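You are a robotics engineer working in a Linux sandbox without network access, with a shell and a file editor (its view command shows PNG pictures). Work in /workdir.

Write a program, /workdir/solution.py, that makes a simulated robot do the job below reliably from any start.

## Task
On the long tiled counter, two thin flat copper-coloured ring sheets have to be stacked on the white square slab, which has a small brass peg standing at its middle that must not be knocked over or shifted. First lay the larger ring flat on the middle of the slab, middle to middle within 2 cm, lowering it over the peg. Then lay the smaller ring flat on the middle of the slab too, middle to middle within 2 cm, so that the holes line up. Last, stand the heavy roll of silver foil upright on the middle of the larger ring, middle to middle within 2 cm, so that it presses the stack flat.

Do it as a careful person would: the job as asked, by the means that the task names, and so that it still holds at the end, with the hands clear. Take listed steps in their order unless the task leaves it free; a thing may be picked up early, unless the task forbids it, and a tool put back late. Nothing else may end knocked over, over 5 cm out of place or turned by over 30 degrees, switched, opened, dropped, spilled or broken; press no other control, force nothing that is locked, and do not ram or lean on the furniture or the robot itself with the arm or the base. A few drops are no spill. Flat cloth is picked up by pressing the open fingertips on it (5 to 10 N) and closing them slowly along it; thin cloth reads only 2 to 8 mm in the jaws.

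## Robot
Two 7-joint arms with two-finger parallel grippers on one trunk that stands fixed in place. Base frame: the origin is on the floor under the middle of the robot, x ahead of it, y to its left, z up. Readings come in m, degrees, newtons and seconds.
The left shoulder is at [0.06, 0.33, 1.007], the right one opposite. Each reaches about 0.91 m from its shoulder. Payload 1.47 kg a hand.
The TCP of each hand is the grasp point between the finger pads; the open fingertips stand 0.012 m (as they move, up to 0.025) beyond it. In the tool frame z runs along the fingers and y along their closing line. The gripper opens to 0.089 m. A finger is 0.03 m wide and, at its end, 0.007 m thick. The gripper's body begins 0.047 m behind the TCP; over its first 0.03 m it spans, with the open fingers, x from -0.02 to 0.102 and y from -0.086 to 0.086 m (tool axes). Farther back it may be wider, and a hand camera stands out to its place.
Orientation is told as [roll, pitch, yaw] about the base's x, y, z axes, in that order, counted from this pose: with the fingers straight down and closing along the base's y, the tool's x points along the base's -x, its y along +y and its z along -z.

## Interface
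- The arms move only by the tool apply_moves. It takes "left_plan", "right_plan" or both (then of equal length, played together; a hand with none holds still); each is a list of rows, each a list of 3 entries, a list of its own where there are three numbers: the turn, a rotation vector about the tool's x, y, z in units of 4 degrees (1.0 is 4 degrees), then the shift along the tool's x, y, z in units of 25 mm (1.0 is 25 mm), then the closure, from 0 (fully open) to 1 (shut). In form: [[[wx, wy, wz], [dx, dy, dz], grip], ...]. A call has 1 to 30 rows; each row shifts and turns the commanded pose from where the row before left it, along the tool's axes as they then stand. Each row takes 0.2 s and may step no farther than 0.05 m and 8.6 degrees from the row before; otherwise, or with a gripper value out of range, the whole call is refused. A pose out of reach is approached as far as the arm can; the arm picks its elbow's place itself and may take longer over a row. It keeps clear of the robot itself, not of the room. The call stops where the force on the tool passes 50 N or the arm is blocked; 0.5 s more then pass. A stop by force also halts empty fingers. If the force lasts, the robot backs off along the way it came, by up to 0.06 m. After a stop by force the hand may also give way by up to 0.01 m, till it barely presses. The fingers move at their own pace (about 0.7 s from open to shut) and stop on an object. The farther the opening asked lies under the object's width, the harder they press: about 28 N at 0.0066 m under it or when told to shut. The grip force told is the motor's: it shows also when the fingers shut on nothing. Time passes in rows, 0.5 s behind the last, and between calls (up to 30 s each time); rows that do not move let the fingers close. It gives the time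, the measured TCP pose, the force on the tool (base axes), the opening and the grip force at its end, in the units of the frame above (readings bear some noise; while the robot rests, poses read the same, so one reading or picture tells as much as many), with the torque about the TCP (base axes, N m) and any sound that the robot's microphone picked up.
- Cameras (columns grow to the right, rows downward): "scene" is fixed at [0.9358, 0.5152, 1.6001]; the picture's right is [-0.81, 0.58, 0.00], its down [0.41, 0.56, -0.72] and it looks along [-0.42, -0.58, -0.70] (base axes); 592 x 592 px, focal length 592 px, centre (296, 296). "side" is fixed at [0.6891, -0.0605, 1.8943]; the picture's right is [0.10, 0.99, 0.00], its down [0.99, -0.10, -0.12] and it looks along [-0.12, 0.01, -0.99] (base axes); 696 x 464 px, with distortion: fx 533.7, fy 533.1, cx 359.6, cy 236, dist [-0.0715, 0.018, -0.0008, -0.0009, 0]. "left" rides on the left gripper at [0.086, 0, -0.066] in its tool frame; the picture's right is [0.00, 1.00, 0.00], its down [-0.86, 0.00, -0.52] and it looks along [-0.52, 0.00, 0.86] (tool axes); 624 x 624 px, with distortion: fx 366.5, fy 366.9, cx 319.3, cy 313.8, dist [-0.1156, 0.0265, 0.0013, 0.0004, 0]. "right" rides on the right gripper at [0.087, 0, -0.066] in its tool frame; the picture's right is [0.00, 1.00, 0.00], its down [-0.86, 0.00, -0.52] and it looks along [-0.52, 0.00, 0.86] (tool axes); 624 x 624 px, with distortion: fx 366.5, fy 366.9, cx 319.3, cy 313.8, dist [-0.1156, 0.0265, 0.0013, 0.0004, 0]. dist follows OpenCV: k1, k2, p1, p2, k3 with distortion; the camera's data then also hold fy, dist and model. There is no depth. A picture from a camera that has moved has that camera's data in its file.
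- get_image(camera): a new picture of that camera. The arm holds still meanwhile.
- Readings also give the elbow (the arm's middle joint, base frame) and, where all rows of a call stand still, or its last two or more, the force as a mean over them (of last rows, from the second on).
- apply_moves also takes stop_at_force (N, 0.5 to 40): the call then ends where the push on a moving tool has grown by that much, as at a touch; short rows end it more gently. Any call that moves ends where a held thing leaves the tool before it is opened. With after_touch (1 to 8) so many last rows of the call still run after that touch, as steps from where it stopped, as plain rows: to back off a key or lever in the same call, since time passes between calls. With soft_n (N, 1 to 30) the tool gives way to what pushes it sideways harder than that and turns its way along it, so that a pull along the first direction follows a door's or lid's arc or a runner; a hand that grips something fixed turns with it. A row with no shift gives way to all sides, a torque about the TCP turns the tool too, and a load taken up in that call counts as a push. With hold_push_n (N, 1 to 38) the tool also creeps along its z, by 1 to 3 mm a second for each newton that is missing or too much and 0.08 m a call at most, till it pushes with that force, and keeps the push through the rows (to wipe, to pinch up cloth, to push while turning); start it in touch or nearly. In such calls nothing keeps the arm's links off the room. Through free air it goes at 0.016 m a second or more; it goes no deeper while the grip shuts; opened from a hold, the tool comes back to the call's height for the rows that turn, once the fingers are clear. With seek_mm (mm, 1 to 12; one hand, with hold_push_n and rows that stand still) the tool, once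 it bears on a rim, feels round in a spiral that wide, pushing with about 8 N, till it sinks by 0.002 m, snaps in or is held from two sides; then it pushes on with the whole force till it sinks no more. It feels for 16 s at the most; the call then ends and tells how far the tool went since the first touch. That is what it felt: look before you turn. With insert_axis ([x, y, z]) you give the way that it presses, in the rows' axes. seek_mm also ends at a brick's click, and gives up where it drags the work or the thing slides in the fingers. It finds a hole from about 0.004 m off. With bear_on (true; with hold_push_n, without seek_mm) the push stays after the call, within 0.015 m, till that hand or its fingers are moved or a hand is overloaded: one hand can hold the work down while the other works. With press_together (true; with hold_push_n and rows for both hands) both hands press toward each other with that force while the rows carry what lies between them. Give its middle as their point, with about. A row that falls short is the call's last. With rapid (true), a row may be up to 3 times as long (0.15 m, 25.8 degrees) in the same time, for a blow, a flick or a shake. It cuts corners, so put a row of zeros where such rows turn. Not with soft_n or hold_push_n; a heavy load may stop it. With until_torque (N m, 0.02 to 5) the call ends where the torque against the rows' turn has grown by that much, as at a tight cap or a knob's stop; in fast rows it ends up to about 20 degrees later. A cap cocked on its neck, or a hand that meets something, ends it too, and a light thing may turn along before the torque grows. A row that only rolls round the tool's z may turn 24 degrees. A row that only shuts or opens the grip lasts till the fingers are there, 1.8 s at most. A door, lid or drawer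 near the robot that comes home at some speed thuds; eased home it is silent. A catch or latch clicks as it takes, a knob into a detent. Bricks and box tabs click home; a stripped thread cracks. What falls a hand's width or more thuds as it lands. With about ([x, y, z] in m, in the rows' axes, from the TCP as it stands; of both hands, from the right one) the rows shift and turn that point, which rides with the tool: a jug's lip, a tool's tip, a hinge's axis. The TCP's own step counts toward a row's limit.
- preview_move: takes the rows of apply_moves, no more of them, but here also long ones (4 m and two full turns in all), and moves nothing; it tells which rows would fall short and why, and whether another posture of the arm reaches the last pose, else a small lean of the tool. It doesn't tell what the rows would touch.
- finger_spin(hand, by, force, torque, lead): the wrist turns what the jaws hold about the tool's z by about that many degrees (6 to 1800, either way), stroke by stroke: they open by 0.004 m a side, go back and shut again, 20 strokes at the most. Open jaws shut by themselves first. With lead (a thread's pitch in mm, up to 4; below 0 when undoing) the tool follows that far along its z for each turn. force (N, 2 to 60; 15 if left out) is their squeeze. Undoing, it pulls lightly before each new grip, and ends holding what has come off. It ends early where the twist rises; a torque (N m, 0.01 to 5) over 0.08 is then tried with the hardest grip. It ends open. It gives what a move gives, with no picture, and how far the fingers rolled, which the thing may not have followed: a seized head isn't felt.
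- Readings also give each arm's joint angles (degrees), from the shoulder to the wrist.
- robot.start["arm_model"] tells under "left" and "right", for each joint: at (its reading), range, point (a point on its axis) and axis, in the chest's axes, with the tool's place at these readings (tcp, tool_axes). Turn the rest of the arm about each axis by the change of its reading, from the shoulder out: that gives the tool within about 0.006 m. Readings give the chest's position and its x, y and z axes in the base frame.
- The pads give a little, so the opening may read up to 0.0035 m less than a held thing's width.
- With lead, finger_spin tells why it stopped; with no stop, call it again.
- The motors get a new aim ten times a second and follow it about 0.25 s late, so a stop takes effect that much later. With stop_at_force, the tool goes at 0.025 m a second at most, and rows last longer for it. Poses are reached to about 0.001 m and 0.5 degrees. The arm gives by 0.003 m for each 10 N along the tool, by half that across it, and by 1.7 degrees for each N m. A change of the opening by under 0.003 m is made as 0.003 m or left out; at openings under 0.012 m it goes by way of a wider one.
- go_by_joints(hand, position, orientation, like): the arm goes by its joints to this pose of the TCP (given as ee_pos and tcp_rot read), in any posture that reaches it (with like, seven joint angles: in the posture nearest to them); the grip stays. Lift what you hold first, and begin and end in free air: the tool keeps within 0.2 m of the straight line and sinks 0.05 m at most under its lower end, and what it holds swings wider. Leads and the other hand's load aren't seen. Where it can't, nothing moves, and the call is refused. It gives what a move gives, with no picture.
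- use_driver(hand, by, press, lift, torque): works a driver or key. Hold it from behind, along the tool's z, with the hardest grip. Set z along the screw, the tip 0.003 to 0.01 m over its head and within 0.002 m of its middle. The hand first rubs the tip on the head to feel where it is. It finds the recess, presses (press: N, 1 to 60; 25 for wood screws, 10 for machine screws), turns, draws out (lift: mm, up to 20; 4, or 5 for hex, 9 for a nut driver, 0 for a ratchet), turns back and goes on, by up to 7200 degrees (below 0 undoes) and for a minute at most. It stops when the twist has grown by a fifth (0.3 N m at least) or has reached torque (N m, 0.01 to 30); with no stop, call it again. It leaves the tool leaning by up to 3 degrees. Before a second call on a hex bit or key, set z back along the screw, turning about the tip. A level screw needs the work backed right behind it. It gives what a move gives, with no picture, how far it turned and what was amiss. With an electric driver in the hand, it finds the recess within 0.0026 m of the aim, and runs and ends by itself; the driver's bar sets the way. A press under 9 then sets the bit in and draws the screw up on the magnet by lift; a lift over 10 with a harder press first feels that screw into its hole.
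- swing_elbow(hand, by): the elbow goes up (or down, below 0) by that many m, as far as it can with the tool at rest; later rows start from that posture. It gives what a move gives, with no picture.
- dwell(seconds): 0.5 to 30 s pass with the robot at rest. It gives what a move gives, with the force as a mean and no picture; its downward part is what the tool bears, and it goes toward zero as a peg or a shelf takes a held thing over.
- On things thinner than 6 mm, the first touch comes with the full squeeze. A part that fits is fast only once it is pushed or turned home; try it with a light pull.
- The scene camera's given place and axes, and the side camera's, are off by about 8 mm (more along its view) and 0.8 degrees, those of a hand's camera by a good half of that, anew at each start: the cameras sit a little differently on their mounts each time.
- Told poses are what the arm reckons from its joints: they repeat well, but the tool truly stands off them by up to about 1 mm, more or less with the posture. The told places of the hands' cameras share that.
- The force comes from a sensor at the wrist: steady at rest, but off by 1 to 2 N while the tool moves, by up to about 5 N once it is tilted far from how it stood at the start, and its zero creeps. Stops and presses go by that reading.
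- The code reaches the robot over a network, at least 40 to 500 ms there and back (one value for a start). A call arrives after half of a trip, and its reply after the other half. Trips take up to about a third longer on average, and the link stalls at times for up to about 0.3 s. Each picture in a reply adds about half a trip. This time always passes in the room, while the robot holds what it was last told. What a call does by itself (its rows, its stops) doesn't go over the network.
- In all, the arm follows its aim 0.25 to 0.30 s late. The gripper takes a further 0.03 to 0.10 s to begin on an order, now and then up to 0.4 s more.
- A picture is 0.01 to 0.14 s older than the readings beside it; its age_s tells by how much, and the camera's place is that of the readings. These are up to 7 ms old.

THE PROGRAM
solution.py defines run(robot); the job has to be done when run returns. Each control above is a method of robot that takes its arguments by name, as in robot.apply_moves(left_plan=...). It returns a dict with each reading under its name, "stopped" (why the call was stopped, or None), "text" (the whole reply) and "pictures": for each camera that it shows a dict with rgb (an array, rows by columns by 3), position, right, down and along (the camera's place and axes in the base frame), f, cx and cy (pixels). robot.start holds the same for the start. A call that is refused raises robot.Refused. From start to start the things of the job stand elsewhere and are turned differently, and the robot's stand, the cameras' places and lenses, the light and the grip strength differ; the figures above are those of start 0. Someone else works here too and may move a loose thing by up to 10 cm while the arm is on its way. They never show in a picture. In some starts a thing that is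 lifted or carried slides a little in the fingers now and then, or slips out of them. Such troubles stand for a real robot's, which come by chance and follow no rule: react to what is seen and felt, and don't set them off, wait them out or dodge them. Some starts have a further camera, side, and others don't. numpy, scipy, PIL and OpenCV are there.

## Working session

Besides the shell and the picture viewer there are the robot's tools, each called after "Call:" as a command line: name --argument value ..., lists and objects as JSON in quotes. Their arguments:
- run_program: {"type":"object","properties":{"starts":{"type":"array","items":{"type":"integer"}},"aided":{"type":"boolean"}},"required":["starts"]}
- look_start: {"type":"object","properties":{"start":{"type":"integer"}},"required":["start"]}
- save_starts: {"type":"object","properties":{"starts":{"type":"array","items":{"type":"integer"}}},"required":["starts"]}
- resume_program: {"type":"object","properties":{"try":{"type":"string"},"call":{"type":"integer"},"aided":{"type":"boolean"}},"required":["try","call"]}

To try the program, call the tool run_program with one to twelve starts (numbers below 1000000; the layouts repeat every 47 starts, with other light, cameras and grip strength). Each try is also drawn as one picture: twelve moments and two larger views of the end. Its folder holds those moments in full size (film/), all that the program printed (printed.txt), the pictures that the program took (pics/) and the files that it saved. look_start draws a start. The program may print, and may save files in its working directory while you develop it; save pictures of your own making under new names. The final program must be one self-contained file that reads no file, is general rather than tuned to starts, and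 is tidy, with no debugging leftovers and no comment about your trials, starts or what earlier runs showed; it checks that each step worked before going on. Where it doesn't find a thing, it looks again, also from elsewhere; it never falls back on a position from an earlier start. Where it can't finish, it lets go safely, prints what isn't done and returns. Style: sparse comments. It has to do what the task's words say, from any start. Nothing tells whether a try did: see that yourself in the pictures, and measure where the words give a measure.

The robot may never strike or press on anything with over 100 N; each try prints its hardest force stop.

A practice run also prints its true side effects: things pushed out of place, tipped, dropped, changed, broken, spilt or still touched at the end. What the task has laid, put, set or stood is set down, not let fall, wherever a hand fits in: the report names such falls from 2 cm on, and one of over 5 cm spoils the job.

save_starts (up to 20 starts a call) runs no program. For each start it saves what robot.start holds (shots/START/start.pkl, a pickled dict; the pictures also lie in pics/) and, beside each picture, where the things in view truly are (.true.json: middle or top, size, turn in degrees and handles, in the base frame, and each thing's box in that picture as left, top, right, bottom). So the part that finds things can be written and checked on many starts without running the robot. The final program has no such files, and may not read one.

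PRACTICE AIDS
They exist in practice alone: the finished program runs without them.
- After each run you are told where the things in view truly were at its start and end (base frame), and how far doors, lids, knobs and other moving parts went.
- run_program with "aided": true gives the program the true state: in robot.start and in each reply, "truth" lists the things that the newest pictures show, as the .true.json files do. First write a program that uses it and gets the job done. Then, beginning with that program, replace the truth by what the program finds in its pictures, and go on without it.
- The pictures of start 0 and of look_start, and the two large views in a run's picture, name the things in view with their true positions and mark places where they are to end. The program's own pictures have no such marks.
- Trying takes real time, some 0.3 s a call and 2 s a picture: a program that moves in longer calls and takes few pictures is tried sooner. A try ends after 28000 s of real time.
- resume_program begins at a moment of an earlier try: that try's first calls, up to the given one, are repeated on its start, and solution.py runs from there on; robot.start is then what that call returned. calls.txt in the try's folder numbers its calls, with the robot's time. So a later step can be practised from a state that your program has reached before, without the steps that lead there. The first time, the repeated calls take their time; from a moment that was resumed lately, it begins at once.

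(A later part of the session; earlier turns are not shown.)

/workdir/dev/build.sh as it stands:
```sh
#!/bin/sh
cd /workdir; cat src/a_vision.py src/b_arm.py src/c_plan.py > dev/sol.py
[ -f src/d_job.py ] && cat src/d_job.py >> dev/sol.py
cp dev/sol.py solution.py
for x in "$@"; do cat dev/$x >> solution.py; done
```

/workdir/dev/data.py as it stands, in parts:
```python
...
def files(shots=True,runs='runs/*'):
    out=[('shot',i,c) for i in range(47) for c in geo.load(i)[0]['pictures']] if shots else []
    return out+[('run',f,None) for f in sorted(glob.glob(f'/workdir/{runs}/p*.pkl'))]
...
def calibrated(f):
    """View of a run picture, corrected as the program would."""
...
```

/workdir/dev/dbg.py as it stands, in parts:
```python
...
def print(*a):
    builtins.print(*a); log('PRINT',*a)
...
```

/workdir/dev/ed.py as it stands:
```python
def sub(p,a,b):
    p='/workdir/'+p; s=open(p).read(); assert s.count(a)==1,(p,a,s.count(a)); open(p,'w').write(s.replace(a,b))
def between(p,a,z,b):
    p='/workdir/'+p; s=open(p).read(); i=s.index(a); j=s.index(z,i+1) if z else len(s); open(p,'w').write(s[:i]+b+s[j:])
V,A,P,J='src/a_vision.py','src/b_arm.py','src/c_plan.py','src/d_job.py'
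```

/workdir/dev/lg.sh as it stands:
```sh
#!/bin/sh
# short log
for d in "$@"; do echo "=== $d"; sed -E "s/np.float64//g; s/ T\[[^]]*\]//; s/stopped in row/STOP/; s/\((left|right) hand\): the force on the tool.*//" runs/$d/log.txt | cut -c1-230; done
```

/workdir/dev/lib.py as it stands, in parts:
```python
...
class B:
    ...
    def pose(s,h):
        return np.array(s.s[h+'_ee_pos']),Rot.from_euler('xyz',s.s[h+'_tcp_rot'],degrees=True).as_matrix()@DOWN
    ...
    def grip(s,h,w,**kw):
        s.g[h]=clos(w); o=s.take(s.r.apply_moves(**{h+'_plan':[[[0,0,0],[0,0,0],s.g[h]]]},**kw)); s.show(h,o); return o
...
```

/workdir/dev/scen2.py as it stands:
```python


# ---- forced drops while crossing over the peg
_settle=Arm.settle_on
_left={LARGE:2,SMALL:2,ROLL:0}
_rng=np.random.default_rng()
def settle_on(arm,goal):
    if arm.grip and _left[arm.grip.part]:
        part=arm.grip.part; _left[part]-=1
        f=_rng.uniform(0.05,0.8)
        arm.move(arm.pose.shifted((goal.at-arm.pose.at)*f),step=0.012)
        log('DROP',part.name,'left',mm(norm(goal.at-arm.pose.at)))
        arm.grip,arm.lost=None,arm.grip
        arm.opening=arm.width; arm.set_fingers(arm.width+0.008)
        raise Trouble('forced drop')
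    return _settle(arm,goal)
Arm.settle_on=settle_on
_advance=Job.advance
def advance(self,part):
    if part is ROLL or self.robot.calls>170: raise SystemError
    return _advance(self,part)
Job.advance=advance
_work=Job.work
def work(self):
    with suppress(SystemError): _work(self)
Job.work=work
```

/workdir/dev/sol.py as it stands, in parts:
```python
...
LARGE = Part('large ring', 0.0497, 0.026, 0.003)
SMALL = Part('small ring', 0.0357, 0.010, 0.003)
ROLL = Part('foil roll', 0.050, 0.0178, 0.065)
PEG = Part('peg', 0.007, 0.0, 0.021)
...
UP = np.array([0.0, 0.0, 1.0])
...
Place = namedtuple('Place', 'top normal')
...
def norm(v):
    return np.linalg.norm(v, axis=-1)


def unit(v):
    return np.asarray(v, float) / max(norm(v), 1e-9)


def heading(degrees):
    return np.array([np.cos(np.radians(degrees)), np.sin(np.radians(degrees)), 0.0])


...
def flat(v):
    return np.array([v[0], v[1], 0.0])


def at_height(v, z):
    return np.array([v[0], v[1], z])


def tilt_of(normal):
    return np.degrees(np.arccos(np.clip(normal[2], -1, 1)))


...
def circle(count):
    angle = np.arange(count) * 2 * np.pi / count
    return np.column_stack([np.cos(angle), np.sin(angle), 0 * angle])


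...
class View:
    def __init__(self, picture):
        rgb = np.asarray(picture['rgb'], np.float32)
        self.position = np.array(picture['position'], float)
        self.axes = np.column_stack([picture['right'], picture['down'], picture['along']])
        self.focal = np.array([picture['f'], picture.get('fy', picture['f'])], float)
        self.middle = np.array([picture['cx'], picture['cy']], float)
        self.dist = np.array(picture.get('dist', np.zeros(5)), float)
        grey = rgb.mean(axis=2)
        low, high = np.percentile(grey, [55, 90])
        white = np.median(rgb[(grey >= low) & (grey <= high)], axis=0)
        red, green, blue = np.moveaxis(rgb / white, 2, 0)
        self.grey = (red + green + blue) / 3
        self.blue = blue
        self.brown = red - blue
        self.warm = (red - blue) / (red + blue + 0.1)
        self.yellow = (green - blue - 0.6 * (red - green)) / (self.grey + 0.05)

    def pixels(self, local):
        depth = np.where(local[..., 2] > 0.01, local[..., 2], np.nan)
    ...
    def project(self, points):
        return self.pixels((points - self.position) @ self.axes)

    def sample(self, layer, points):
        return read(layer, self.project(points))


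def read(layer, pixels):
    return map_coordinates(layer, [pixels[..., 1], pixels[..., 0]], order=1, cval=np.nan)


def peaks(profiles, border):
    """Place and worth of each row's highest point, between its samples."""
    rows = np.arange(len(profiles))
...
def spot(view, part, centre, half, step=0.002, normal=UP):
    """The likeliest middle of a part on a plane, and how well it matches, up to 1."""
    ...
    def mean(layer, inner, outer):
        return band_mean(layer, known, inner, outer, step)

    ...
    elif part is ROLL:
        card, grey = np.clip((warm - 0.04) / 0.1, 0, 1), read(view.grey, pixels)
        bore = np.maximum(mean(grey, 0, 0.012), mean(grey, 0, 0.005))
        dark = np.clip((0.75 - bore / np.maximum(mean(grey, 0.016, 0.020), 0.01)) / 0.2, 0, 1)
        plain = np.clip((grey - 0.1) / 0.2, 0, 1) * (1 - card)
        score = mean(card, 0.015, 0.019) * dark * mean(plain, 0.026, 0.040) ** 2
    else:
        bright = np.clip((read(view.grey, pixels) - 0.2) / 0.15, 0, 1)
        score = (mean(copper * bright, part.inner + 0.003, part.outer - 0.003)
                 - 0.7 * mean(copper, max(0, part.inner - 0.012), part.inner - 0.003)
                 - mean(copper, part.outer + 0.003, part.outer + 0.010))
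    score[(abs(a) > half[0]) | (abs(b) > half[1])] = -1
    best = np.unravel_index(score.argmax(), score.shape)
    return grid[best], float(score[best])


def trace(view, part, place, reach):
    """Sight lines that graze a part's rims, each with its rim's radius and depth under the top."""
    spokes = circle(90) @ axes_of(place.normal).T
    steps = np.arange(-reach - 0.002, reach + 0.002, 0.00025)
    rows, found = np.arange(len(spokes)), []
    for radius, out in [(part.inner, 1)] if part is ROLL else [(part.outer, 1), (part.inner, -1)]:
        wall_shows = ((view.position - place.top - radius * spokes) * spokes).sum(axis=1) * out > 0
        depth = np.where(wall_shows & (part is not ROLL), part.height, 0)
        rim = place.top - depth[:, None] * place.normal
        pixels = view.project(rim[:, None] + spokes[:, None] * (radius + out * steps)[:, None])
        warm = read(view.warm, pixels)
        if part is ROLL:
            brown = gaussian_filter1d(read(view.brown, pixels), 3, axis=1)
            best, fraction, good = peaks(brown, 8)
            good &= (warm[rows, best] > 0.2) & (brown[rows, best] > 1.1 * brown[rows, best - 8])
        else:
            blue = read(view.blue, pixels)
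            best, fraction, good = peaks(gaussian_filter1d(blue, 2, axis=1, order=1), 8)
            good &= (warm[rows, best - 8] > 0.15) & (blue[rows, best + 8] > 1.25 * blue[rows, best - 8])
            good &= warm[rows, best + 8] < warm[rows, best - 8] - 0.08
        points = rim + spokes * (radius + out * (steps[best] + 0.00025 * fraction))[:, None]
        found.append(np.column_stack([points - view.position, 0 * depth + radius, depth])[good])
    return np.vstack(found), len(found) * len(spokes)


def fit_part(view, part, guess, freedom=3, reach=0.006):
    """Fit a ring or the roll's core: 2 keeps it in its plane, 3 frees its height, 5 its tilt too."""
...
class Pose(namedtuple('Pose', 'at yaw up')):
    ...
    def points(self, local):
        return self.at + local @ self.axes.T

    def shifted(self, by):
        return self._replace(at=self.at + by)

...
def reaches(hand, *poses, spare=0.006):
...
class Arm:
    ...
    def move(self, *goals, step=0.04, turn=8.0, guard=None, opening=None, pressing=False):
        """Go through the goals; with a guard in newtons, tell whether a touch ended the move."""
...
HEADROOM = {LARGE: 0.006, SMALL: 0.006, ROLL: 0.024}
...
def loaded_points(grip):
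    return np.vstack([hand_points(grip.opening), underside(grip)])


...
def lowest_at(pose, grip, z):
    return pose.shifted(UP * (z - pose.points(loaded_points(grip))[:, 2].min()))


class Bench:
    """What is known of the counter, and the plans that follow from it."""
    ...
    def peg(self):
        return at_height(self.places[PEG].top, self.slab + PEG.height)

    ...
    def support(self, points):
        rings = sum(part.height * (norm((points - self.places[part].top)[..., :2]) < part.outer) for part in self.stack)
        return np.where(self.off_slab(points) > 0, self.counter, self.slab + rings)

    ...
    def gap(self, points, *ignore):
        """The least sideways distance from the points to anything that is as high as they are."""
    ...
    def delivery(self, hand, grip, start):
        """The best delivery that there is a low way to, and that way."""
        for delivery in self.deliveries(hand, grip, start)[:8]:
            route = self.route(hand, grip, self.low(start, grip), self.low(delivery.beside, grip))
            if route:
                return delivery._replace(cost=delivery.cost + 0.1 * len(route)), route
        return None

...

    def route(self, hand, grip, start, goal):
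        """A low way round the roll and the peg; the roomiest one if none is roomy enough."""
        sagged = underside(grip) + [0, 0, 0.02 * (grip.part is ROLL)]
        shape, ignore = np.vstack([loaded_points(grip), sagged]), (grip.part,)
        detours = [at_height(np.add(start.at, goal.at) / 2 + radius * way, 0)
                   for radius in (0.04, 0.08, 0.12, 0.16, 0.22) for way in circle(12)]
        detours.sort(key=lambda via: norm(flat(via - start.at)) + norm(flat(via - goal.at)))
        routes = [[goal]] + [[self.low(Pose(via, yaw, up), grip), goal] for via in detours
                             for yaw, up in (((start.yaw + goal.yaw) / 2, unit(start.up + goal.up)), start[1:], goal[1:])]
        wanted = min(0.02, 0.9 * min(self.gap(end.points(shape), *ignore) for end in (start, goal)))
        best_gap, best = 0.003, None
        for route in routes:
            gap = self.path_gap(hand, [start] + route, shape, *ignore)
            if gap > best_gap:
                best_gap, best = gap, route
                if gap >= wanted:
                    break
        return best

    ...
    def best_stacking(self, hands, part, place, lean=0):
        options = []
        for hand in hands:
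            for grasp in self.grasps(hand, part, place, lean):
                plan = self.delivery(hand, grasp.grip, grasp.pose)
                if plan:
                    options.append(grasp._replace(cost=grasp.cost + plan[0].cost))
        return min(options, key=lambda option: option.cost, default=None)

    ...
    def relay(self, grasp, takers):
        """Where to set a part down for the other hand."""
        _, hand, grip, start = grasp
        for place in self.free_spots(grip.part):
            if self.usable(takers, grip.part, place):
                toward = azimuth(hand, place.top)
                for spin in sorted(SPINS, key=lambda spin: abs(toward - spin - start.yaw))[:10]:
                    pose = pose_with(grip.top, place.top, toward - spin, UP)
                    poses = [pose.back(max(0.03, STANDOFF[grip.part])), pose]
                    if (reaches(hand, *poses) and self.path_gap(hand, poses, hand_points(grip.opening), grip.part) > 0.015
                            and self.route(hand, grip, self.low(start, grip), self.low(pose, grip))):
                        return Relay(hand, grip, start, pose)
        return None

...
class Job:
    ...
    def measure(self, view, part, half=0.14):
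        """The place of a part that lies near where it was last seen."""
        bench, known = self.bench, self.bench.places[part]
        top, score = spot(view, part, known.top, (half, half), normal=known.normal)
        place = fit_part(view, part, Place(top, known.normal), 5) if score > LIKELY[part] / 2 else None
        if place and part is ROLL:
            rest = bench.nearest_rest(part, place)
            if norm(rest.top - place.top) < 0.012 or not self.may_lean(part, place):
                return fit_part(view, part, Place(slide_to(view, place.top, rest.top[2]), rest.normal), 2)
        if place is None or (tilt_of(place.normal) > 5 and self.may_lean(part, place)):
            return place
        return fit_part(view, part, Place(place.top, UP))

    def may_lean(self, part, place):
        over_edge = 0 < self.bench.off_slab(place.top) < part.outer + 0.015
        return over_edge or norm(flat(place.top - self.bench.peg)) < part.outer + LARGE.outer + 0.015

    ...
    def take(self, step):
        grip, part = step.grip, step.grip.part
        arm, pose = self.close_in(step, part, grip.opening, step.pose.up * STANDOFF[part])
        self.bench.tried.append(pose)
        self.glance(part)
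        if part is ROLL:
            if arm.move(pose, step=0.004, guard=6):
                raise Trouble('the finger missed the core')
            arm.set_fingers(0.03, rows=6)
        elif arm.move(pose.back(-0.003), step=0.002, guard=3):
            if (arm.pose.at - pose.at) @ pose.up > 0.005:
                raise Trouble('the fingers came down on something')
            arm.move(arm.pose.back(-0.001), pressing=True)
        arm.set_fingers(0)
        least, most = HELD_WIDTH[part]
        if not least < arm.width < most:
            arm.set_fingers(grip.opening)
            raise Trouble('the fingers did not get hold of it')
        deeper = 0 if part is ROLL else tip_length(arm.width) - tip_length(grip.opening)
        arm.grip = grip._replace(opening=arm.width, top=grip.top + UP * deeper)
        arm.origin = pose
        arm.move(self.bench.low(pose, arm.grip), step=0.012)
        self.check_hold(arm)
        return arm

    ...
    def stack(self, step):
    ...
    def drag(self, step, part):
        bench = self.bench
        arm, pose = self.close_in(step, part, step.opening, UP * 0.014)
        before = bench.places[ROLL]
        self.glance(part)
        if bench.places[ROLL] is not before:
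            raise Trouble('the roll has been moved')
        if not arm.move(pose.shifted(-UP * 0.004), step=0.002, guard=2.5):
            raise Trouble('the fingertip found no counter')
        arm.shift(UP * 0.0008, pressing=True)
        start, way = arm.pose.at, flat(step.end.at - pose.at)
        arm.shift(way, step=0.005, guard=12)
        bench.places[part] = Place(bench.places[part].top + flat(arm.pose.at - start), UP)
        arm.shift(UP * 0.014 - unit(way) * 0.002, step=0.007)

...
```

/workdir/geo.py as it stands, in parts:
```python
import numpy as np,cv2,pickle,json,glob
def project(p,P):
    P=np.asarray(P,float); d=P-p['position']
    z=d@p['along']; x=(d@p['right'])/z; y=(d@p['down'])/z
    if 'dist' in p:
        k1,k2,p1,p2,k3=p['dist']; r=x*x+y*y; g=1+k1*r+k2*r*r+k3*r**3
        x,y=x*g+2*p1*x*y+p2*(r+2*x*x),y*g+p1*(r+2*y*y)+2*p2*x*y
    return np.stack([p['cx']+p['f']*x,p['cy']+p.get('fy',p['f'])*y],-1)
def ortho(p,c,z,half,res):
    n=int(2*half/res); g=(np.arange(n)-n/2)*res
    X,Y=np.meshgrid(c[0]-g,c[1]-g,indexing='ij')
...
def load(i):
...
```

View /tmp/m.png

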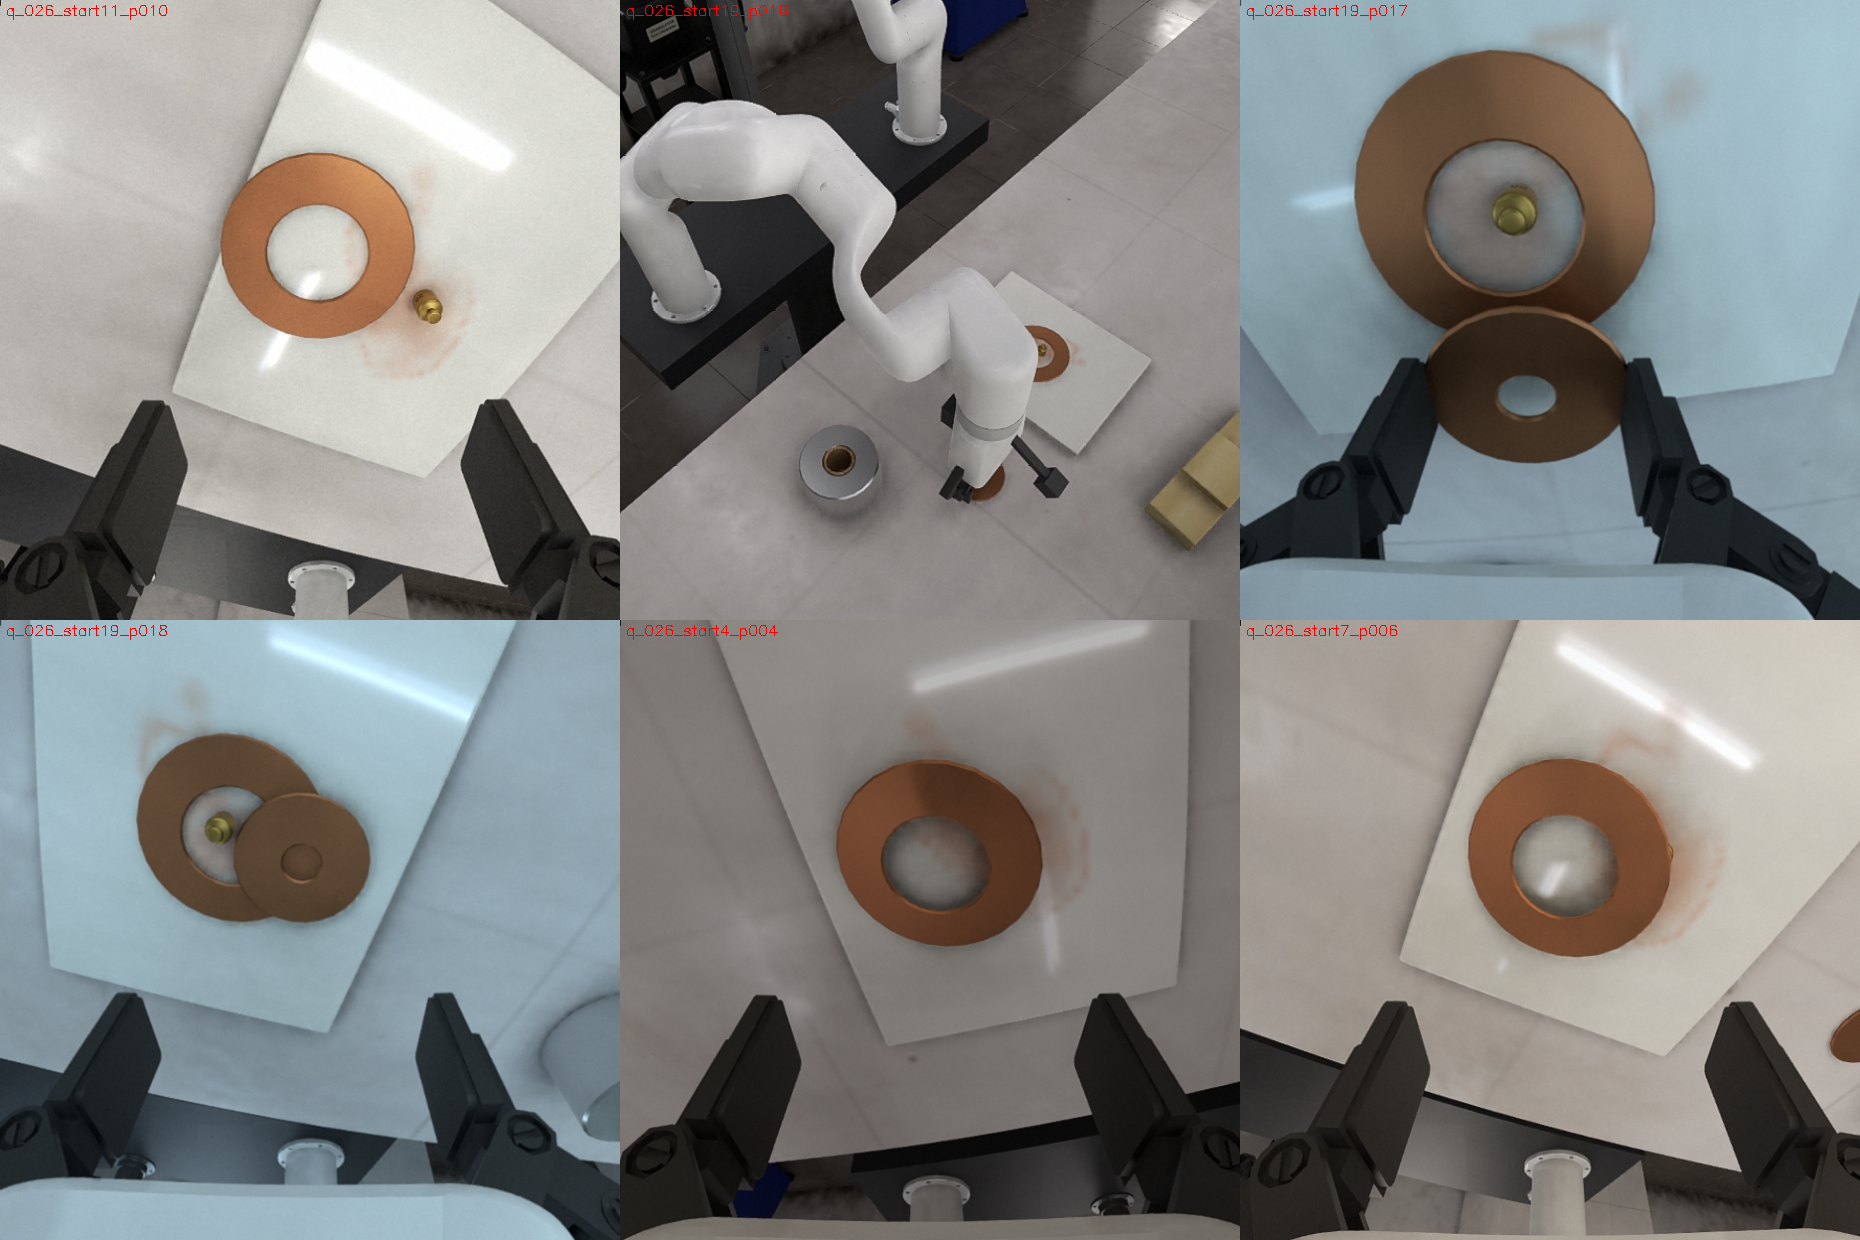

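```bash
cd /workdir/dev; python3 - <<'E'
from ed import *
sub(V,"""        self.yellow = (green - blue - 0.6 * (red - green)) / (self.grey + 0.05)
""","""        self.yellow = (green - blue - 0.6 * (red - green)) / (self.grey + 0.05)
        self.masked = np.zeros_like(self.grey)
""")
sub(V,"""        return read(layer, self.project(points))

""","""        return read(layer, self.project(points))

    def mask(self, ring, top):
        \"\"\"Mark a known ring, so that it is not taken for a piece of another that overlaps it.\"\"\"
        rims = [self.project(top + circle(48) * radius) for radius in (ring.outer + 0.002, ring.inner - 0.002)]
        if (rims[0] != -99).all():
            cv2.fillPoly(self.masked, np.int32(rims), 1)

""")
sub(V,"""        score = (mean(copper * bright, part.inner + 0.003, part.outer - 0.003)
                 - 0.7 * mean(copper, max(0, part.inner - 0.012), part.inner - 0.003)
                 - mean(copper, part.outer + 0.003, part.outer + 0.010))
""","""        stray = copper * (1 - read(view.masked, pixels))
        score = (mean(copper * bright, part.inner + 0.003, part.outer - 0.003)
                 - 0.7 * mean(stray, max(0, part.inner - 0.012), part.inner - 0.003)
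                 - mean(stray, part.outer + 0.003, part.outer + 0.010))
""")
sub(V,"    rows, found = np.arange(len(spokes)), []\n","    rows, found, count = np.arange(len(spokes)), [], 0\n")
sub(V,"""        found.append(np.column_stack([points - view.position, 0 * depth + radius, depth])[good])
    return np.vstack(found), len(found) * len(spokes)
""","""        good &= view.sample(view.masked, points) == 0
        count += (~(view.sample(view.masked, rim + spokes * radius) > 0)).sum()
        found.append(np.column_stack([points - view.position, 0 * depth + radius, depth])[good])
    return np.vstack(found), max(count, len(spokes))
""")
sub(J,"""        bench, known = self.bench, self.bench.places[part]
        top, score""","""        bench, known = self.bench, self.bench.places[part]
        if part is SMALL:
            view.mask(LARGE, bench.places[LARGE].top)
        top, score""")
sub(J,"pose.shifted(-UP * 0.004), step=0.002, guard=2.5","pose.shifted(-UP * 0.007), step=0.002, guard=2.5")
sub(P,"""    def route(self, hand, grip, start, goal):
""","""    def way_out(self, pose, grip):
        \"\"\"Up to carrying height, away from what the part is touching; from on or round the peg, by way of above it.\"\"\"
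        part, away = grip.part, flat(pose.points(grip.top) - self.peg)
        if norm(away) > part.outer + 0.012:
            low, shape = self.low(pose, grip), loaded_points(grip)
            nudged = [low] + [low.shifted(way) for way in circle(12) * 0.01]
            return [max(nudged, key=lambda pose: min(0.007, self.gap(pose.points(shape), part)))]
        round_peg = norm(away) < part.inner
        eased = pose.shifted(UP * 0.003 + (-0.2 * away if round_peg else 0.003 * unit(away)))
        high = lowest_at(eased, grip, self.peg[2] + HEADROOM[part])
        out = high.shifted((heading(180) if round_peg else unit(away)) * (part.outer + 0.022) - away)
        return [eased, high, out, self.low(out, grip)]

    def route(self, hand, grip, start, goal):
""")
sub(P,"""                plan = self.delivery(hand, grasp.grip, grasp.pose)
                if plan:
""","""                way = self.way_out(grasp.pose, grasp.grip)
                plan = reaches(hand, *way, spare=0) and self.delivery(hand, grasp.grip, way[-1])
                if plan:
""")
sub(P,"self.route(hand, grip, self.low(start, grip), self.low(pose, grip))):","self.route(hand, grip, self.way_out(start, grip)[-1], self.low(pose, grip))):")
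sub(J,"""        arm.origin = pose
        arm.move(self.bench.low(pose, arm.grip), step=0.012)
""","""        way = self.bench.way_out(pose, arm.grip)
        arm.origin = way[-1]
        arm.move(*way, step=0.012)
""")
E
cd ..; sh dev/build.sh; python3 dev/p1.py '[0]' | grep -c BAD; cat > dev/t12.py <<'E'
from data import *
import time
cv2.setNumThreads(1)
class J(Job):
    def __init__(s): s.bench=Bench()
for item in [i for a in sys.argv[1:] for i in files(False,a)]:
    f=item[1]
    if 'scene' in f or 'side' in f: continue
    v,th=calibrated(f)
    if not {'small bath ring','large bath ring','ointment slab'}<=set(th): continue
    t=th['small bath ring']; c=np.array(t['centre']); L=np.array(th['large bath ring']['centre'])
    if t['foot_top_z'][0]>0.909 or norm(v.position-c)>0.3 or not 0.012<norm(flat(c-L))<0.095 or 'foil roll' in th and norm(flat(th['foil roll']['centre']-L))<0.1: continue
    j=J(); b=j.bench; b.counter=0.89; sl=th['ointment slab']; b.turn=sl['yaw']+(90 if sl['size'][0]<sl['size'][1] else 0)
    b.places[PEG]=Place(np.array(sl['centre']),UP)
    b.stack.append(LARGE); b.places[LARGE]=Place(L+UP*0.002,UP)
    b.places[SMALL]=Place(at_height(c,b.support(c)+0.003),UP)
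    t0=time.time(); r=j.measure(v,SMALL); t0=time.time()-t0
    top,sc=spot(v,SMALL,b.places[SMALL].top,(0.14,0.14)); p5=fit_part(v,SMALL,Place(top,UP),5)
    print(f[-28:],'cam',round(v.position[2],2),'tilt',t['tilt'],'L',round(norm(flat(c-L))*1000),'peg',round(norm(flat(c-b.peg))*1000),'spot',round(sc,2),np.round((top-c)*1000),'p5',p5 and round(float(tilt_of(p5.normal))),r and (round(float(tilt_of(r.normal)),1),np.round((r.top-r.normal*0.0015-c)*1000,1).tolist()))
E
cd dev; python3 t12.py 'runs/022*' 'runs/026*'
```

```text
0
ns/022_start27/p012_left.pkl cam 1.09 tilt 3 L 71 peg 77 spot 1.0 [ 0. -2.  0.] p5 3 (0.0, [-0.6, -1.4, -1.7])
ns/022_start27/p013_left.pkl cam 1.01 tilt 3 L 71 peg 77 spot 0.87 [-2. -2.  0.] p5 2 (0.0, [-1.5, -1.2, -1.8])
ns/022_start27/p014_left.pkl cam 1.09 tilt 4 L 64 peg 71 spot 1.0 [-2. -2. -1.] p5 4 (0.0, [-0.9, -1.9, -2.7])
ns/022_start27/p015_left.pkl cam 1.01 tilt 4 L 64 peg 71 spot 0.84 [-2. -4. -1.] p5 2 (0.0, [-1.9, -2.6, -3.1])
ns/022_start27/p016_left.pkl cam 1.09 tilt 4 L 62 peg 68 spot 1.0 [-2. -2. -1.] p5 4 (0.0, [-0.6, -2.1, -3.0])
ns/022_start27/p017_left.pkl cam 1.01 tilt 4 L 62 peg 68 spot 0.84 [-2. -2. -1.] p5 3 (0.0, [-1.8, -2.5, -3.4])
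uns/022_start4/p018_left.pkl cam 1.08 tilt 3 L 73 peg 80 spot 1.0 [0. 0. 0.] p5 4 (0.0, [1.0, 0.6, -0.2])
uns/022_start4/p019_left.pkl cam 1.0 tilt 3 L 73 peg 80 spot 1.0 [ 0. -2.  0.] p5 3 (0.0, [-0.2, -0.3, -1.3])
uns/022_start9/p017_left.pkl cam 1.09 tilt 3 L 76 peg 79 spot 1.0 [0. 0. 0.] p5 3 (0.0, [0.1, -0.1, -2.2])
uns/022_start9/p018_left.pkl cam 1.01 tilt 3 L 76 peg 79 spot 0.69 [0. 0. 0.] p5 2 (0.0, [-0.4, -0.6, -3.3])
uns/022_start9/p020_left.pkl cam 1.09 tilt 3 L 62 peg 64 spot 0.97 [ 0. -2. -1.] p5 4 (0.0, [0.5, 0.3, -0.5])
uns/022_start9/p021_left.pkl cam 1.01 tilt 3 L 62 peg 64 spot 0.91 [ 2.  0. -1.] p5 4 (0.0, [0.5, 0.5, -2.7])
uns/022_start9/p023_left.pkl cam 1.09 tilt 3 L 64 peg 66 spot 0.98 [ 0. -2.  0.] p5 5 (5.0, [0.1, 1.3, 0.1])
uns/022_start9/p024_left.pkl cam 1.01 tilt 3 L 64 peg 66 spot 0.91 [2. 0. 0.] p5 4 (0.0, [-0.1, 0.8, -1.4])
s/026_start19/p018_right.pkl cam 1.09 tilt 0 L 38 peg 45 spot 0.94 [0. 0. 2.] p5 2 (0.0, [1.9, 2.5, 1.4])
s/026_start19/p019_right.pkl cam 1.09 tilt 0 L 38 peg 45 spot 0.93 [2. 0. 2.] p5 2 (0.0, [1.2, 2.2, -0.1])
s/026_start19/p026_right.pkl cam 1.09 tilt 0 L 38 peg 45 spot 0.94 [2. 0. 2.] p5 2 (0.0, [1.6, 2.7, 0.8])
```

```bash
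cd /workdir/dev; python3 - <<'E'
from ed import *
sub(J,"(tilt_of(place.normal) > 5 and self.may_lean(part, place))","(tilt_of(place.normal) > 2.5 and self.may_lean(part, place))")
sub('dev/scen2.py',"_left={LARGE:2,SMALL:2,ROLL:0}","_left={LARGE:1,SMALL:3,ROLL:0}")
sub('dev/scen2.py',"f=_rng.uniform(0.05,0.8)","f=_rng.uniform(0.1,0.8) if part is SMALL else _rng.choice([0.25,0.79])")
sub('dev/scen2.py',"calls>170","calls>200")
E
cd ..; sh dev/build.sh dbg.py scen2.py
```

```text
(no output)
```

Call:
run_program --starts '[6,7,11,19,4]' --aided true

```text
start 6: the program ran to its end; ended at 328 s after 187 calls; force stops 0; side effects: none; picture: runs/027_start6/film.png
truly, at the start (base frame, m): large bath ring middle [0.647, 0.398, 0.891], turned -33.0 degrees; ointment slab middle [0.68, 0.172, 0.896], turned -90.0 degrees; small bath ring middle [0.739, -0.002, 0.891], turned -4.0 degrees; foil roll middle [0.526, -0.143, 0.922], turned 115.0 degrees; brass weight middle [0.68, 0.172, 0.912], turned 180.0 degrees
truly, at the end (base frame, m): large bath ring middle [0.69, 0.19, 0.903], turned -59.0 degrees; ointment slab middle [0.68, 0.172, 0.896], turned -90.0 degrees; small bath ring middle [0.689, 0.143, 0.906], turned 171.0 degrees; foil roll middle [0.526, -0.143, 0.922], turned 115.0 degrees; brass weight middle [0.684, 0.188, 0.912], turned -155.0 degrees
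large ring: forced drop
small ring: forced drop
small ring: the fingers did not get hold of it
small ring: the fingers did not get hold of it
small ring: forced drop
small ring: the fingers did not get hold of it
small ring: the fingers did not get hold of it
small ring: the fingers did not get hold of it
small ring: the fingers did not get hold of it
small ring: no hand can get at it
small ring: no hand can get at it
Not stacked: small ring, foil roll

start 7: the program ran to its end; ended at 236 s after 134 calls; force stops 0; side effects: small bath ring was let fall 2 cm into its place; picture: runs/027_start7/film.png
truly, at the start (base frame, m): large bath ring middle [0.483, 0.113, 0.891], turned 103.0 degrees; ointment slab middle [0.68, -0.074, 0.896], turned -90.0 degrees; small bath ring middle [0.637, -0.328, 0.891], turned -46.0 degrees; foil roll middle [0.623, -0.45, 0.922], turned -8.0 degrees; brass weight middle [0.68, -0.074, 0.912], turned 180.0 degrees
truly, at the end (base frame, m): large bath ring middle [0.674, -0.081, 0.903], turned 139.0 degrees; ointment slab middle [0.68, -0.074, 0.896], turned -90.0 degrees; small bath ring middle [0.659, -0.12, 0.906], turned -54.0 degrees; foil roll middle [0.623, -0.45, 0.922], turned -8.0 degrees; brass weight middle [0.678, -0.073, 0.912], turned -180.0 degrees
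large ring: forced drop
small ring: forced drop
small ring: forced drop
small ring: it is no longer there
small ring: it was not where it had been
small ring: forced drop
small ring: no hand can get at it
small ring: no hand can get at it
small ring: no hand can get at it
Not stacked: small ring, foil roll

start 11: the program ran to its end; ended at 150 s after 88 calls; force stops 0; side effects: none; picture: runs/027_start11/film.png
truly, at the start (base frame, m): large bath ring middle [0.704, 0.194, 0.891], turned -86.0 degrees; ointment slab middle [0.68, -0.081, 0.896], turned -90.0 degrees; small bath ring middle [0.766, -0.249, 0.891], turned -45.0 degrees; foil roll middle [0.694, -0.394, 0.922], turned -158.0 degrees; brass weight middle [0.68, -0.081, 0.912], turned 180.0 degrees
truly, at the end (base frame, m): large bath ring middle [0.676, -0.072, 0.903], turned -101.0 degrees; ointment slab middle [0.68, -0.081, 0.896], turned -90.0 degrees; small bath ring middle [0.673, -0.114, 0.906], turned -38.0 degrees; foil roll middle [0.694, -0.394, 0.922], turned -158.0 degrees; brass weight middle [0.684, -0.074, 0.912], turned -177.0 degrees
large ring: forced drop
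small ring: forced drop
small ring: no hand can get at it
small ring: no hand can get at it
small ring: no hand can get at it
Not stacked: small ring, foil roll

start 19: the program ran to its end; ended at 308 s after 156 calls; force stops 0; side effects: none; picture: runs/027_start19/film.png
truly, at the start (base frame, m): large bath ring middle [0.637, 0.109, 0.891], turned 131.0 degrees; ointment slab middle [0.68, -0.094, 0.896], turned -90.0 degrees; small bath ring middle [0.876, -0.302, 0.891], turned -123.0 degrees; foil roll middle [0.597, -0.422, 0.922], turned -99.0 degrees; brass weight middle [0.68, -0.094, 0.912], turned 180.0 degrees
truly, at the end (base frame, m): large bath ring middle [0.677, -0.087, 0.903], turned 69.0 degrees; ointment slab middle [0.68, -0.094, 0.896], turned -90.0 degrees; small bath ring middle [0.679, -0.092, 0.906], turned -55.0 degrees; foil roll middle [0.597, -0.422, 0.922], turned -99.0 degrees; brass weight middle [0.679, -0.093, 0.912], turned 177.0 degrees
large ring: forced drop
small ring: forced drop
small ring: cannot find the small ring
small ring: forced drop
small ring: forced drop
Not stacked: foil roll

start 4: the program ran to its end; ended at 126 s after 70 calls; force stops 0; side effects: small bath ring was let fall 2 cm into its place; picture: runs/027_start4/film.png
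truly, at the start (base frame, m): large bath ring middle [0.584, 0.33, 0.891], turned 57.0 degrees; ointment slab middle [0.73, 0.126, 0.896], turned -90.0 degrees; small bath ring middle [0.542, -0.101, 0.891], turned 77.0 degrees; foil roll middle [0.597, -0.238, 0.922], turned 155.0 degrees; brass weight middle [0.73, 0.126, 0.912], turned 180.0 degrees
truly, at the end (base frame, m): large bath ring middle [0.721, 0.12, 0.903], turned 65.0 degrees; ointment slab middle [0.73, 0.126, 0.896], turned -90.0 degrees; small bath ring middle [0.687, 0.125, 0.906], turned 102.0 degrees; foil roll middle [0.597, -0.238, 0.922], turned 155.0 degrees; brass weight middle [0.729, 0.119, 0.912], turned -179.0 degrees
large ring: forced drop
small ring: forced drop
small ring: no hand can get at it
small ring: no hand can get at it
small ring: no hand can get at it
Not stacked: small ring, foil roll
```

```bash
cd /workdir; for s in 7 11 4 19 6; do echo == $s; sh dev/lg.sh 027_start$s | grep -E "DROP|pic .*\{|^measure|PRINT|STEP|STACKED" | awk '/DROP small/{f=1} f' | head -32| cut -c1-150; done
```

```text
== 7
DROP small ring left 26.5
PRINT small ring: forced drop
STEP small ring None 0.1s
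   #67 pic 12 right {'small': ([0.665, -0.104, 0.914], 19)}
measure small ring ([664.0, -105.9, 915.0], (18.7), 'err [-1.0, -1.9, -0.5]')
STEP small ring ('Grasp', 'right', [662.7, -109.8, 927.1], -130, 19, '') 0.1s
measure small ring ([664.1, -106.3, 913.6], (18.0), 'err [-0.9, -2.3, -1.9]')
   #80 pic 15 right {'small': ([0.656, -0.126, 0.933], 1), 'brass': ([0.678, -0.073, 0.912], 0)}
DROP small ring left 25.0
PRINT small ring: forced drop
STEP small ring None 0.1s
   #87 pic 16 right {'small': ([0.665, -0.102, 0.915], 19)}
measure small ring ([663.6, -103.7, 914.1], (18.6), 'err [-1.4, -1.7, -2.4]')
STEP small ring ('Grasp', 'right', [662.5, -107.7, 926.2], -294, 19, '') 0.1s
measure small ring None
measure small ring None
PRINT small ring: it is no longer there
STEP small ring ('Grasp', 'right', [662.5, -107.7, 926.2], -294, 19, '') 0.1s
measure small ring None
PRINT small ring: it was not where it had been
STEP small ring None 0.1s
measure small ring ([663.4, -103.5, 915.8], (19.0), 'err [-1.6, -1.5, -0.7]')
STEP small ring ('Grasp', 'right', [662.2, -107.5, 927.8], -84, 19, '') 0.1s
measure small ring ([664.9, -104.3, 915.0], (18.3), 'err [-0.1, -2.3, -1.5]')
   #121 pic 27 right {'small': ([0.657, -0.126, 0.933], 1)}
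DROP small ring left 49.9
PRINT small ring: forced drop
STEP small ring None 0.1s
   #128 pic 28 right {'small': ([0.659, -0.12, 0.906], 0)}
measure small ring ([658.3, -121.0, 908.1], (0.0), 'err [-0.7, -1.0, 0.6]')
STEP small ring None 0.1s
PRINT small ring: no hand can get at it
== 11
DROP small ring left 35.5
PRINT small ring: forced drop
STEP small ring None 0.1s
   #83 pic 16 right {'small': ([0.673, -0.114, 0.906], 0), 'brass': ([0.684, -0.074, 0.912], 0)}
measure small ring ([674.7, -114.0, 909.2], (0.0), 'err [1.7, -0.0, 1.7]')
STEP small ring None 0.1s
PRINT small ring: no hand can get at it
STEP small ring None 0.1s
measure small ring ([674.5, -113.9, 908.8], (0.0), 'err [1.5, 0.1, 1.3]')
STEP small ring None 0.1s
PRINT small ring: no hand can get at it
STEP small ring None 0.1s
measure small ring ([674.4, -113.7, 908.7], (0.0), 'err [1.4, 0.3, 1.2]')
STEP small ring None 0.1s
PRINT small ring: no hand can get at it
PRINT Not stacked: small ring, foil roll
== 4
DROP small ring left 41.1
PRINT small ring: forced drop
STEP small ring None 0.1s
   #64 pic 12 left {'small': ([0.687, 0.125, 0.906], 0)}
measure small ring ([688.6, 125.0, 907.8], (0.0), 'err [1.6, -0.0, 0.3]')
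STEP small ring None 0.1s
PRINT small ring: no hand can get at it
STEP small ring None 0.1s
measure small ring ([688.6, 125.0, 908.1], (0.0), 'err [1.6, 0.0, 0.6]')
STEP small ring None 0.1s
PRINT small ring: no hand can get at it
STEP small ring None 0.1s
measure small ring ([688.7, 125.0, 908.2], (0.0), 'err [1.7, -0.0, 0.7]')
STEP small ring None 0.1s
PRINT small ring: no hand can get at it
PRINT Not stacked: small ring, foil roll
== 19
DROP small ring left 26.8
PRINT small ring: forced drop
STEP small ring None 0.1s
   #78 pic 15 right {'small': ([0.676, -0.119, 0.916], 21)}
measure small ring None
PRINT small ring: cannot find the small ring
STEP small ring None 0.1s
measure small ring ([676.9, -116.4, 916.8], (21.8), 'err [0.9, 2.6, -0.7]')
STEP small ring ('Grasp', 'right', [676.0, -121.0, 928.6], -101, 22, '') 0.1s
measure small ring ([675.3, -117.7, 917.1], (21.3), 'err [-0.7, 1.3, -0.4]')
   #105 pic 25 right {'large': ([0.677, -0.087, 0.903], 0), 'small': ([0.669, -0.15, 0.937], 1)}
DROP small ring left 31.8
PRINT small ring: forced drop
STEP small ring None 0.1s
   #112 pic 26 right {'small': ([0.673, -0.125, 0.914], 19)}
measure small ring ([674.1, -123.1, 915.7], (19.8), 'err [1.1, 1.9, 0.2]')
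STEP small ring ('Grasp', 'right', [673.3, -127.4, 927.7], -296, 20, '') 0.1s
measure small ring ([677.3, -123.4, 914.1], (20.2), 'err [4.3, 1.6, -1.4]')
   #126 pic 29 right {'small': ([0.67, -0.143, 0.934], 3)}
DROP small ring left 30.2
PRINT small ring: forced drop
STEP small ring None 0.1s
   #133 pic 30 right {'small': ([0.673, -0.121, 0.915], 20)}
measure small ring ([674.4, -118.6, 916.7], (20.2), 'err [1.4, 2.4, 0.2]')
STEP small ring ('Grasp', 'right', [674.8, -123.0, 928.6], -251, 20, '') 0.1s
measure small ring ([673.6, -117.8, 915.8], (21.3), 'err [0.6, 3.2, -0.7]')
   #146 pic 33 right {'small': ([0.655, -0.141, 0.935], 1)}
   #155 pic 34 right {'small': ([0.679, -0.092, 0.906], 0)}
STACKED small ring [-0.2, -0.5, -15.0]
PRINT Not stacked: foil roll
== 6
DROP small ring left 48.5
PRINT small ring: forced drop
STEP small ring None 0.1s
   #81 pic 15 left {'small': ([0.656, 0.129, 0.906], 4)}
measure small ring ([655.7, 128.3, 908.9], (4.6), 'err [-0.3, -0.7, 1.4]')
STEP small ring ('Grasp', 'left', [655.1, 127.4, 921.7], -259, 5, '') 0.1s
measure small ring ([655.2, 128.8, 907.6], (4.0), 'err [-0.8, -0.2, 0.1]')
PRINT small ring: the fingers did not get hold of it
STEP small ring None 0.1s
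   #94 pic 18 left {'large': ([0.677, 0.179, 0.903], 0), 'small': ([0.66, 0.128, 0.906], 4), 'brass': ([0.681, 0.173, 0.912], 0)}
measure small ring ([659.8, 127.9, 908.9], (4.7), 'err [-0.2, -0.1, 1.4]')
STEP small ring ('Grasp', 'left', [659.3, 126.9, 921.6], -79, 5, '') 0.1s
measure small ring ([659.6, 128.3, 907.6], (3.4), 'err [-0.4, 0.3, 0.1]')
PRINT small ring: the fingers did not get hold of it
STEP small ring None 0.1s
   #108 pic 21 left {'large': ([0.679, 0.181, 0.903], 0), 'small': ([0.668, 0.129, 0.906], 4)}
measure small ring ([667.8, 128.8, 909.3], (4.7), 'err [-0.2, -0.2, 1.8]')
STEP small ring ('Grasp', 'left', [667.5, 127.8, 922.0], -138, 5, '') 0.1s
measure small ring ([667.2, 127.3, 906.7], (5.1), 'err [-0.8, -1.7, -0.8]')
   #121 pic 24 left {'small': ([0.652, 0.122, 0.931], 2)}
DROP small ring left 51.4
PRINT small ring: forced drop
STEP small ring None 0.1s
   #128 pic 25 left {'small': ([0.657, 0.129, 0.906], 4)}
measure small ring ([656.7, 128.6, 908.7], (4.7), 'err [-0.3, -0.4, 1.2]')
STEP small ring ('Grasp', 'left', [656.0, 127.8, 921.4], -259, 5, '') 0.1s
measure small ring ([656.1, 129.3, 907.6], (3.9), 'err [-0.9, 0.3, 0.1]')
PRINT small ring: the fingers did not get hold of it
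STEP small ring None 0.1s
   #142 pic 28 left {'large': ([0.683, 0.183, 0.903], 0), 'small': ([0.669, 0.134, 0.906], 4), 'brass': ([0.682, 0.175, 0.912], 0)}
measure small ring ([668.8, 133.3, 909.2], (5.0), 'err [-0.2, -0.7, 1.7]')
STEP small ring ('Grasp', 'left', [668.3, 132.3, 921.9], -78, 5, '') 0.1s
```

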